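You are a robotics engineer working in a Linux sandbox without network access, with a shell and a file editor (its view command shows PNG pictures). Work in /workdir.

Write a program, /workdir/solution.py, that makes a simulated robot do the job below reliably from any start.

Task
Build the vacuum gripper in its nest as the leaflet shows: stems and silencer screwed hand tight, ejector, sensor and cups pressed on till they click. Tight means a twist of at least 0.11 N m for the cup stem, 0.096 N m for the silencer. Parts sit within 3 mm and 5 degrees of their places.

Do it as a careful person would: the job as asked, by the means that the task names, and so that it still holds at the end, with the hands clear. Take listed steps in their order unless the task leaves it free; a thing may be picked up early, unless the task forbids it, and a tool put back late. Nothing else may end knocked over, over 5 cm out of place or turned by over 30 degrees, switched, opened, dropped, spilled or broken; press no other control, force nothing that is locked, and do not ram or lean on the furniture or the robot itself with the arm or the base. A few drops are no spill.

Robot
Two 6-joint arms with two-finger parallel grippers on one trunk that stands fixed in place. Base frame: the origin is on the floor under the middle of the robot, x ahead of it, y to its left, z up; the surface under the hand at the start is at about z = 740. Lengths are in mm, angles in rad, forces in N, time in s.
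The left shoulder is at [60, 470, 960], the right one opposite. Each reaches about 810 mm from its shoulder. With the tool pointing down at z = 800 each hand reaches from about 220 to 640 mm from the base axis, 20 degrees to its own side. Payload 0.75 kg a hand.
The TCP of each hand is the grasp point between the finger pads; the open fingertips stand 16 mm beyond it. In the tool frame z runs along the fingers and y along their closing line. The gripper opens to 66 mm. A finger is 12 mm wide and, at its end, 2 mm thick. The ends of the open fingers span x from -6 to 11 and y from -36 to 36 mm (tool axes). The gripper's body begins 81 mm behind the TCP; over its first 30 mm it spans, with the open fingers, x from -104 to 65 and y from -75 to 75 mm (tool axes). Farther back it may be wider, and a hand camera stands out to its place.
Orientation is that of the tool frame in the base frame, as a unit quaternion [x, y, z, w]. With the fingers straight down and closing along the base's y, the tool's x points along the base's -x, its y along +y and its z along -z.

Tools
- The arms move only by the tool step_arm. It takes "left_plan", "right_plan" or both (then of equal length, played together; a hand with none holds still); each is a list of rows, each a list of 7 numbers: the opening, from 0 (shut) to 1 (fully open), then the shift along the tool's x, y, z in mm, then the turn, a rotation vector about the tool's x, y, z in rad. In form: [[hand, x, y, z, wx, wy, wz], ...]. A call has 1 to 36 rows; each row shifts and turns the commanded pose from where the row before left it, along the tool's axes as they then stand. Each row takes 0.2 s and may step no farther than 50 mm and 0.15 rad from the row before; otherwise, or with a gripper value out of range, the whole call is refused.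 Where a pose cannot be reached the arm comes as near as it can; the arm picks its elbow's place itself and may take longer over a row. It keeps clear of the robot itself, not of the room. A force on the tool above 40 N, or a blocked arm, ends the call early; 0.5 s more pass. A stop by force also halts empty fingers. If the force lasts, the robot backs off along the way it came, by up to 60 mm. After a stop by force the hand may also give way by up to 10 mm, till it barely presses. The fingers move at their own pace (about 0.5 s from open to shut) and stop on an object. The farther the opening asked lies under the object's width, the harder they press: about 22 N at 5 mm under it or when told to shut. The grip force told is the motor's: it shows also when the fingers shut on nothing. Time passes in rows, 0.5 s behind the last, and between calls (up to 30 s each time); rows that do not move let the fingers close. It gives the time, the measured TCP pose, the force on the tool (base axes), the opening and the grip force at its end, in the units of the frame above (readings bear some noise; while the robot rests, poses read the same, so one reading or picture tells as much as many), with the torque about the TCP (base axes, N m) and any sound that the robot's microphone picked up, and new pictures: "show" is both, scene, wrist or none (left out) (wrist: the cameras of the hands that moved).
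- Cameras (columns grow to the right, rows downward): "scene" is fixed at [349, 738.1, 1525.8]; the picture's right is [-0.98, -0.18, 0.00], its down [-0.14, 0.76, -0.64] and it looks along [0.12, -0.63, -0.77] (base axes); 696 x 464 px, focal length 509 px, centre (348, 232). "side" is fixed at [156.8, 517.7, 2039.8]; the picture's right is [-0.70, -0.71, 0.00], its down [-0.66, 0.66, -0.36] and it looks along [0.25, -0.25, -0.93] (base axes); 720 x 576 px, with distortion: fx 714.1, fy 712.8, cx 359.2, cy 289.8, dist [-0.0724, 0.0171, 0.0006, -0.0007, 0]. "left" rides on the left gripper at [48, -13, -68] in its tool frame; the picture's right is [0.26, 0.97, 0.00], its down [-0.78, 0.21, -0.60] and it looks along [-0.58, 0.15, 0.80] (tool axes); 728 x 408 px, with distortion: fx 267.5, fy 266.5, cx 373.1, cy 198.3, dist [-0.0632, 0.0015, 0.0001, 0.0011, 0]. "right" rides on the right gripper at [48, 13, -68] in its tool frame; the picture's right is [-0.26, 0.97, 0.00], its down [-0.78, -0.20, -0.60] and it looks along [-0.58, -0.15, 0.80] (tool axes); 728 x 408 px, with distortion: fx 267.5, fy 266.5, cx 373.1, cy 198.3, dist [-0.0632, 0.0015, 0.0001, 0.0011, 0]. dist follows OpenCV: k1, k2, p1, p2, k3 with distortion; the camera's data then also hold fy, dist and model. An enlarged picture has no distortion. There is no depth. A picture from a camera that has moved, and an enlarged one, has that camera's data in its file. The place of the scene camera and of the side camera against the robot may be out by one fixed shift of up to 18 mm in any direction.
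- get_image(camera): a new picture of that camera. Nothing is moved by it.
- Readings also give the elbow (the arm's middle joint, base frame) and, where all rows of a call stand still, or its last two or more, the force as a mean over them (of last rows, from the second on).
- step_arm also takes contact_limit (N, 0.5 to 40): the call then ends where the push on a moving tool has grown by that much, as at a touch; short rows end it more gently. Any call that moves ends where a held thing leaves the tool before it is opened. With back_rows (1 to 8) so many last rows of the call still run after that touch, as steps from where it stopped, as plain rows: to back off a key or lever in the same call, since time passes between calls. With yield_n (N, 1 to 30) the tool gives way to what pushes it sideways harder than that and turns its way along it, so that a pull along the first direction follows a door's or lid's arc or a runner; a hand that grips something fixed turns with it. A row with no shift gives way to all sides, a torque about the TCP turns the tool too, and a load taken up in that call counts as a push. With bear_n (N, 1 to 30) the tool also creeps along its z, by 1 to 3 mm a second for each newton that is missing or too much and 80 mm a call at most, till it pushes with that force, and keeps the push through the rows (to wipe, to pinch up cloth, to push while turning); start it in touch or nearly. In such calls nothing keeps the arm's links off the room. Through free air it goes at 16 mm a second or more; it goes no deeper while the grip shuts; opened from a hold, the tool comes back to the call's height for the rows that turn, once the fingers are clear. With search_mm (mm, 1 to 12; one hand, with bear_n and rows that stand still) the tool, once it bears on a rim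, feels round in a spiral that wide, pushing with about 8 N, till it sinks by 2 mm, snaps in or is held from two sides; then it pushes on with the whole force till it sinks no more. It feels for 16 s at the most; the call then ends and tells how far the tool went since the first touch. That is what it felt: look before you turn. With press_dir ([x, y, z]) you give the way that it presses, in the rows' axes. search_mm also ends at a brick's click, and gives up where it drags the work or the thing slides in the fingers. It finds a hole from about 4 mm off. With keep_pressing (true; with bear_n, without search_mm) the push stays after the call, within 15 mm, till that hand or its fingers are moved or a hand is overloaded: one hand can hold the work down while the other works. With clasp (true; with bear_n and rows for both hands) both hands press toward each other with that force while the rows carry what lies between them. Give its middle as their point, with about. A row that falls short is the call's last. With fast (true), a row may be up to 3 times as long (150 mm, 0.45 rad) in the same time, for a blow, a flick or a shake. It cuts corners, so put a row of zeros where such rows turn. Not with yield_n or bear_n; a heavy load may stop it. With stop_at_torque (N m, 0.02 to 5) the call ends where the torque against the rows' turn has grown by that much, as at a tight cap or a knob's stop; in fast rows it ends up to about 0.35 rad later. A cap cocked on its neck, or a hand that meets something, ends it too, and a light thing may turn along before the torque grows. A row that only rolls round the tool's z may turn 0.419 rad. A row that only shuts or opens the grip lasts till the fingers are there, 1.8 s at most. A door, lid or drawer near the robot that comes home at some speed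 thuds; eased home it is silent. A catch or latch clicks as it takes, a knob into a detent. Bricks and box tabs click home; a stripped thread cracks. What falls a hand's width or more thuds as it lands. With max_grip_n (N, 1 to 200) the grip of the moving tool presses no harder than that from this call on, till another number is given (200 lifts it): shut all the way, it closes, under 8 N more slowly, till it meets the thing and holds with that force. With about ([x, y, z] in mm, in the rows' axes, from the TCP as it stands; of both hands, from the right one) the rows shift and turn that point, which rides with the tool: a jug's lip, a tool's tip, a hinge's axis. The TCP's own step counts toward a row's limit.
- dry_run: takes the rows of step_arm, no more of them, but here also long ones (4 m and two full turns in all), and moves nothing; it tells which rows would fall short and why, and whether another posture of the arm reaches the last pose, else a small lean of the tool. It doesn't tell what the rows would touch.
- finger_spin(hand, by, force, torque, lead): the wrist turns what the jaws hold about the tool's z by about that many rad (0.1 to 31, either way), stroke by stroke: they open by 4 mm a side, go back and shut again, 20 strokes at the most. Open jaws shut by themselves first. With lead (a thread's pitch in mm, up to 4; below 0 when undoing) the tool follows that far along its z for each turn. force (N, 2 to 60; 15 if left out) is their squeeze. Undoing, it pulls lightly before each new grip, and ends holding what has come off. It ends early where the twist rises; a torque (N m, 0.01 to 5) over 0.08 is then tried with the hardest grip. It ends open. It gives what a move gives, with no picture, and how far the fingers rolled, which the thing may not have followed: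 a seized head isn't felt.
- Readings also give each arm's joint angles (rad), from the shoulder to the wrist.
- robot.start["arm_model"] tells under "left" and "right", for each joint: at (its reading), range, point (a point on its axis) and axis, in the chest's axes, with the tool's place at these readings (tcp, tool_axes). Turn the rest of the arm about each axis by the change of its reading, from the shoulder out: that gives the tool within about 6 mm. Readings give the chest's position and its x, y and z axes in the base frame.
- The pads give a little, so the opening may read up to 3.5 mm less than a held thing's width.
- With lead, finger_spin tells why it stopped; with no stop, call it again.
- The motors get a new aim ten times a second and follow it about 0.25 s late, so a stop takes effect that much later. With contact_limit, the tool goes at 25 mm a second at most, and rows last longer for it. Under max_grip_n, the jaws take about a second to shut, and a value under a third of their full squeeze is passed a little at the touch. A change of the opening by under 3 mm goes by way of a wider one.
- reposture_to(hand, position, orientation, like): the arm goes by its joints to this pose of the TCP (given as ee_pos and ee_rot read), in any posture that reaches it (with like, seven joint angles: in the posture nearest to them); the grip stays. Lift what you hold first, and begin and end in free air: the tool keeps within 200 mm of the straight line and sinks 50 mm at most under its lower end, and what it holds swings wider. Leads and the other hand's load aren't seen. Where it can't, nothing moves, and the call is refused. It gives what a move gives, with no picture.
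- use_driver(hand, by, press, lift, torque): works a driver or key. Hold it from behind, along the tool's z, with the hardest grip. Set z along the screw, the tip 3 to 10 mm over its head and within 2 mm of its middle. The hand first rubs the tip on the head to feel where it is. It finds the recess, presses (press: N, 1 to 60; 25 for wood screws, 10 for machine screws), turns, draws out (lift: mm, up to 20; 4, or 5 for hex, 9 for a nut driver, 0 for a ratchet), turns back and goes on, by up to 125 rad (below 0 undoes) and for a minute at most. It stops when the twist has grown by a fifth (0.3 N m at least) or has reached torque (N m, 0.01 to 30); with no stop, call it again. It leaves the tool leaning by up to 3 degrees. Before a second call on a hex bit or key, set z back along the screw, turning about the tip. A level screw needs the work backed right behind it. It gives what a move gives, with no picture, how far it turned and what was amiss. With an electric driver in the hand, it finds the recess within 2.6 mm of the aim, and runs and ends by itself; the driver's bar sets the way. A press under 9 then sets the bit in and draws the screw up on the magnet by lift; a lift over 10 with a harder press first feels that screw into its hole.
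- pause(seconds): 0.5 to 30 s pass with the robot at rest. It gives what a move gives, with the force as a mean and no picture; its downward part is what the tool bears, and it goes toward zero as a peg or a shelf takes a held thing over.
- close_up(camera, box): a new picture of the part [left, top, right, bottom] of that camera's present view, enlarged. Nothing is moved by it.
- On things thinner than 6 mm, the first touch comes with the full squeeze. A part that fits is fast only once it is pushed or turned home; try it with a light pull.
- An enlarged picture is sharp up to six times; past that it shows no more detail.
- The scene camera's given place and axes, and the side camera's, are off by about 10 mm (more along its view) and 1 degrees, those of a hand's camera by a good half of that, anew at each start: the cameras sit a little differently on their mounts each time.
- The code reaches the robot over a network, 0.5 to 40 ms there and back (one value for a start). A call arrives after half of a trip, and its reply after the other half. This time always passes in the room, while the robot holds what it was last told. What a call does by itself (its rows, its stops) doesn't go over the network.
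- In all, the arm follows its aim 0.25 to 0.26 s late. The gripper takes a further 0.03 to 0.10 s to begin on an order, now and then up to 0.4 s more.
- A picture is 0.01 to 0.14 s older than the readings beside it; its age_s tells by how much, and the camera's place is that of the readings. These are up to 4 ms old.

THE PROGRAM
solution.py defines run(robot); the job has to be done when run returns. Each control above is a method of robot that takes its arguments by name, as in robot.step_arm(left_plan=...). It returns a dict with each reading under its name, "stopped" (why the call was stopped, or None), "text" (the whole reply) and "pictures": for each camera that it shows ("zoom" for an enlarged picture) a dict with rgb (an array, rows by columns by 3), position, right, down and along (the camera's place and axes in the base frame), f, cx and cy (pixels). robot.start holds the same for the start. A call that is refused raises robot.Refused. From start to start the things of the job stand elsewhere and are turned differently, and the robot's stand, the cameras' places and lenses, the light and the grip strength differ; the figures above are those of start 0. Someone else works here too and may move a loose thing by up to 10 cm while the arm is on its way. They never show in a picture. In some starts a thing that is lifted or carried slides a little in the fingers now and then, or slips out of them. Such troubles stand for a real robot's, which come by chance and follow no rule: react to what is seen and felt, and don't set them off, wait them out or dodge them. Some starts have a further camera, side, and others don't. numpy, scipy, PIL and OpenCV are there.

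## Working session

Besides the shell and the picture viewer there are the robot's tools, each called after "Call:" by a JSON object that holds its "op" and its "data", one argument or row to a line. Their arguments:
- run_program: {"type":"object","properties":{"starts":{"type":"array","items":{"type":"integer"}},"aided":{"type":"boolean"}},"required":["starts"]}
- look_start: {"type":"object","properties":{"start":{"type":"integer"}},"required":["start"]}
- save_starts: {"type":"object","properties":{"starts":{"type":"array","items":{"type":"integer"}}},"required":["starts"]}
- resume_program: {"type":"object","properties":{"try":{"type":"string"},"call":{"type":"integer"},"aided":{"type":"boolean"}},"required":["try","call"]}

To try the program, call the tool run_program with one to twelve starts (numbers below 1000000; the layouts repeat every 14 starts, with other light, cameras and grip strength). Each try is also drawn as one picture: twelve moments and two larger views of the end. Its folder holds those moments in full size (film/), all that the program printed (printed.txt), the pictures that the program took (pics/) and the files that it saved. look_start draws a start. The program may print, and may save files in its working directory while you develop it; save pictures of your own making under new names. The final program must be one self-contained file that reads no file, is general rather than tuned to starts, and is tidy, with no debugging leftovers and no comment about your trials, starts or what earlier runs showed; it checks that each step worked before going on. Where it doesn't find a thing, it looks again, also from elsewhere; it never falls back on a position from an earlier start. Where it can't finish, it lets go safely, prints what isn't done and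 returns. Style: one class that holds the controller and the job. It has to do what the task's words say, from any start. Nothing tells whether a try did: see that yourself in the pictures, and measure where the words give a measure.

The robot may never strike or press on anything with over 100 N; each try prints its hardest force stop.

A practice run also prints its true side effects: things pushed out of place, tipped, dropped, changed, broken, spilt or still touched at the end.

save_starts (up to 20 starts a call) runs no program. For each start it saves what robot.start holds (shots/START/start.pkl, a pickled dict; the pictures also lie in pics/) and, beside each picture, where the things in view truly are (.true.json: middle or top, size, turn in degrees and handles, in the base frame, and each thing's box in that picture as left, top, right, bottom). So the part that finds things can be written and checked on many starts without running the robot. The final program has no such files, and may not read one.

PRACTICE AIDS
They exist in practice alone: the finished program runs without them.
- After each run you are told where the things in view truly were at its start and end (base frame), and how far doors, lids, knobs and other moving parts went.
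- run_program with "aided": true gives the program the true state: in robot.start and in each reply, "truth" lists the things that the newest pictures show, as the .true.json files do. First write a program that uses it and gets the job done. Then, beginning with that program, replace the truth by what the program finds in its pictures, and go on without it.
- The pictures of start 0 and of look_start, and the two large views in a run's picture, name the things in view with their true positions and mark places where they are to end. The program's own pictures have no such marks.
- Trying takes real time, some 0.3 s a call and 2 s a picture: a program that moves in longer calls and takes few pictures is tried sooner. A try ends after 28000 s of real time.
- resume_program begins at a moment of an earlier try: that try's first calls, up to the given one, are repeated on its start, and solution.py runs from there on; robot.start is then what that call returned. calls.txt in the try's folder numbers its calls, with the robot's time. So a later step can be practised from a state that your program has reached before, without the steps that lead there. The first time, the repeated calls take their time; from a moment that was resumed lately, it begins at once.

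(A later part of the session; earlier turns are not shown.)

```bash
cd /workdir; cat runs/022_start0/solution.py; grep -n "stroke 1[3-9]\|stroke 2\|first" runs/021_start0/printed.txt | cut -c1-220; grep -n "down\|press" runs/017_start0/printed.txt | cut -c1-220 | head -30
```

```text
import sys; sys.path.insert(0,'/workdir/dev')
from exp import *
def run(robot):
  try:
    e=Exp(robot,'/workdir/runs/021_start0/stem_done.pkl'); a=e.left; b=e.right
    def tell(arm,tag,z0,near):
        e.look(arm); t=e.true('suction',near); r=e.reply; f=e.true('frame')
        print(tag,'#%d t=%.0f'%(e.rb.n,r['time']),'z %.1f'%(apply(arm.tool(),GRIP)[2]-z0),'w',arm.width,arm.squeeze,'F',r[arm.name+'_ft_force'],t and (t['centre'],t['yaw'],t['tilt'],t['foot_top_z']),f and f['tilt'])
    e.travel(a,holding(np.array([400.,330,920]),-.4,0))
    e.calib(b,np.array([524,150.])); off=b.frame[:3,3]-[524,150,794]; off[2]=0
    p=np.array([495.,-74,758])+off; X=pose(t=p); tilt=10*DEG; CUP.grip=12
    G=lambda dz:holding(X[:3,3]+UP*(CUP.grip+dz),bearing(b,p),tilt)
    e.travel(b,G(55),opening=56); X=e.see_part(b,CUP,X,reach=10,tilt=1); X[:3,:3]=np.eye(3)
    e.move(b,G(30)); e.move(b,G(8),mm=10); e.settle(b,GRIP,apply(G(0),GRIP)); H=inv(b.tool())@X; tell(b,'round',X[2,3],p)
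    e.play(b,[(b.aim,0,None)]*2,learn=False); tell(b,'shut',X[2,3],p)
    e.nudge(b,GRIP,UP*18,mm=6); e.move(b,G(50)); tell(b,'lift',X[2,3],p); H=e.in_hand(b,CUP,H)
    spot=np.array([380.,0,740])+off; P=pose(t=spot); T=P@inv(H); T=turned(T,spot,UP*(bearing(b,spot)-(np.arctan2(T[1,1],T[0,1])-np.pi/2)))
    e.travel(b,raised(T,20)); e.move(b,raised(T,8),mm=5); tell(b,'over',740,spot)
    for k in range(5): e.nudge(b,GRIP,-UP*2.5,learn=False); tell(b,'down',740,spot)
    e.play(b,[(b.q,w,None) for w in(26,30,34,40,50,56)],learn=False); tell(b,'open',740,spot)
    e.nudge(b,GRIP,UP*40,mm=8); tell(b,'up',740,spot); e.travel(b,holding(np.array([330.,-220,900]),.7,0)); e.checkpoint('set')
    p=np.array([*e.true('suction',spot)['centre'][:2],740])+[-8,-5,0]; X=pose(t=p); tilt=25*DEG
    G=lambda dz:holding(X[:3,3]+UP*(CUP.grip+dz),bearing(a,p),tilt)
    e.travel(a,G(55),opening=56); X=e.see_part(a,CUP,X,reach=10,tilt=1); X[:3,:3]=np.eye(3)
    e.move(a,G(30)); e.move(a,G(8),mm=10); e.settle(a,GRIP,apply(G(0),GRIP)); H=inv(a.tool())@X; tell(a,'round',X[2,3],p)
    e.play(a,[(a.aim,0,None)]*2,learn=False); tell(a,'shut',X[2,3],p)
    e.nudge(a,GRIP,UP*18,mm=6); e.move(a,G(50)); tell(a,'lift',X[2,3],p); H=e.in_hand(a,CUP,H); e.H=H; e.checkpoint('cup_picked')
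    xy=(49,-78); hole=apply(a.frame,(*xy,0)); CUP.name='suction'
    tip=e.align(a,CUP,H,xy,bearing(a,hole)+20*DEG,3,seat=33); e.tip=tip; e.checkpoint('cup_aligned'); z0=apply(a.tool(),GRIP)[2]
    for k in range(3):
        e.nudge(a,tip,-UP*3,learn=False); tell(a,'down',z0,hole)
    for F in (3,6,9,12,15,18):
        q=a.inch(a.q,tip,-UP*1.); a.aim=a.q; a.sense=np.zeros(6)
        r=e.play(a,[(q,None,e.press(a,apply(a.tool(),tip),(0,0,-F)))]*2,learn=False); tell(a,'press %d'%F,z0,hole)
        if 'snap' in r['text']: break
    e.play(a,[(a.q,None,None)]*2,learn=False); e.play(a,[(a.aim,56,None)]*2,learn=False); e.nudge(a,GRIP,UP*40,mm=10); tell(a,'up',z0,hole)
    e.checkpoint('cup_done')
  finally: e.rb.save(); print(time.time()-e.t0)
2:first #2 t=221 [ 0.6  1.6 13.5] dq [  0.  -3.  11.  -9. -12.  -7.] lag6 -2.0 w 20.8 0.07 ([574.0, 72.0, 810.0], -177.0, 0, [790.0, 831.0], (-90.0, 0))
8:stroke 2 #12 t=242 [ 0.1 -0.1 15.5] dq [  2.   1.  -5. -10.   3.   2.] lag6 6.8 w 20.3 0.08 ([573.0, 71.0, 810.0], -100.0, 0, [789.0, 830.0], (-90.0, 0))
31:stroke 13 #48 t=319 [ 0.4 -0.8 11. ] dq [  5.   6. -11. -21.   1.   9.] lag6 14.1 w 21.0 0.06 ([573.0, 72.0, 807.0], -55.0, 0, [786.0, 827.0], (-90.0, 0))
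33:stroke 14 #51 t=326 [-1.1 -3.2 10.9] dq [  8.   4.  -5. -12.  -5.  17.] lag6 22.0 w 21.0 0.23 ([572.0, 71.0, 807.0], -112.0, 0, [786.0, 827.0], (-91.0, 0))
35:stroke 15 #54 t=333 [-1.1 -3.5 11.6] dq [  8.   4.  -8. -11.  -3.  18.] lag6 22.5 w 21.0 0.25 ([572.0, 71.0, 807.0], -112.0, 0, [786.0, 827.0], (-91.0, 0))
37:stroke 16 #58 t=340 [-0.9 -3.2 11.2] dq [  8.   7. -15. -16.   4.  28.] lag6 33.3 w 21.0 0.24 ([572.0, 71.0, 807.0], -112.0, 0, [786.0, 827.0], (-91.0, 0))
39:stroke 17 #61 t=347 [-1.1 -3.4 11.4] dq [  8.   4.  -7. -10.  -3.  22.] lag6 27.1 w 21.0 0.23 ([572.0, 71.0, 807.0], -112.0, 0, [786.0, 827.0], (-91.0, 0))
41:stroke 18 #64 t=354 [-1.1 -2.8 11.6] dq [  6.   7. -14. -11.   7.  21.] lag6 26.2 w 21.0 0.21 ([572.0, 71.0, 807.0], -112.0, 0, [786.0, 827.0], (-91.0, 0))
43:stroke 19 #67 t=361 [-1.1 -2.9 11.2] dq [  8.   8. -16. -16.   7.  30.] lag6 35.3 w 21.0 0.22 ([572.0, 71.0, 807.0], -112.0, 0, [786.0, 827.0], (-91.0, 0))
45:stroke 20 #71 t=368 [-1.3 -1.9 11.1] dq [  6.   5. -11. -13.   6.  25.] lag6 29.8 w 21.0 0.22 ([572.0, 71.0, 807.0], -112.0, 0, [786.0, 827.0], (-91.0, 0))
47:stroke 21 #74 t=374 [-1.3 -2.1 11.2] dq [  6.   8. -16. -14.  10.  25.] lag6 29.7 w 21.0 0.29 ([572.0, 71.0, 807.0], -112.0, 0, [786.0, 827.0], (-91.0, 0))
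3:down #4 t=138 grip [537.68 431.78 779.34] dq [-1.3 -0.8  1.   3.  -4.4 -1.3] w 36.5 0.1 F [0.6, 0.3, 3.7] [0.02, 0.16, -0.03]
16:down #20 t=152 z -5.1 dq [ 1.  4. -1. -0.  4.  0.] w 20.6 22.0 F [-9.2, 5.6, 1.0] ([524.0, 192.0, 811.0], -124.0, 1, [793.0, 830.0])
17:down #22 t=153 z -6.8 dq [-1. -3.  2.  0. -2. -0.] w 20.6 21.7 F [-4.2, 3.0, 3.7] ([525.0, 192.0, 810.0], -124.0, 2, [791.0, 829.0])
18:down #24 t=154 z -8.1 dq [ 1. -2. -2. -0.  4.  0.] w 20.6 22.4 F [-7.0, 5.0, 5.2] ([525.0, 192.0, 808.0], -124.0, 2, [789.0, 827.0])
19:press 3 #26 t=155 z -10.4 dq [-1. -0.  5.  0. -7. -0.] w 20.6 21.6 F [-0.9, 0.5, 6.1] ([525.0, 192.0, 806.0], -124.0, 2, [787.0, 825.0])
20:press 6 #28 t=156 z -12.1 dq [ 0.  2. -2.  0.  1.  2.] w 20.6 21.9 F [-1.0, 1.0, 11.0] ([525.0, 192.0, 805.0], -124.0, 2, [786.0, 824.0])
21:press 10 #30 t=157 z -13.4 dq [-1. -1.  3. -0. -4.  1.] w 20.6 22.0 F [0.7, 1.4, 14.7] ([525.0, 192.0, 803.0], -124.0, 2, [784.0, 822.0])
23:press 14 #32 t=158 z -17.1 dq [-0.  4.  2. -0. -5.  0.] w 20.6 21.7 F [-2.7, 2.0, 17.5] ([525.0, 192.0, 800.0], -124.0, 2, [781.0, 819.0])
24:press 18 #34 t=159 z -18.8 dq [-0.  2. -1. -0.  0. -0.] w 20.6 22.0 F [-7.2, 5.6, 22.7] ([525.0, 193.0, 799.0], -124.0, 0, [781.0, 818.0])
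25:press 22 #36 t=160 z -21.2 dq [-3.  2.  0.  6. -2. -0.] w 20.6 21.5 F [0.8, -0.1, 25.9] ([525.0, 193.0, 799.0], -124.0, 0, [781.0, 818.0])
26:press 26 #38 t=161 z -22.6 dq [ 0.  0.  1.  1. -2. -0.] w 20.8 21.9 F [-8.3, 6.5, 28.6] ([525.0, 193.0, 799.0], -124.0, 0, [781.0, 818.0])
28:press 30 #40 t=162 z -21.8 dq [0. 0. 0. 0. 0. 0.] w 20.6 22.0 F [-4.3, 2.9, 2.2] ([525.0, 193.0, 799.0], -124.0, 0, [781.0, 818.0])
39:down #48 t=171 grip [526.39 323.94 778.54] dq [ 1.6  2.8  0.5 -5.2 -0.5 10. ] w 31.7 0.1 F [1.0, 0.2, 2.5] [0.12, 0.18, -0.06]
```

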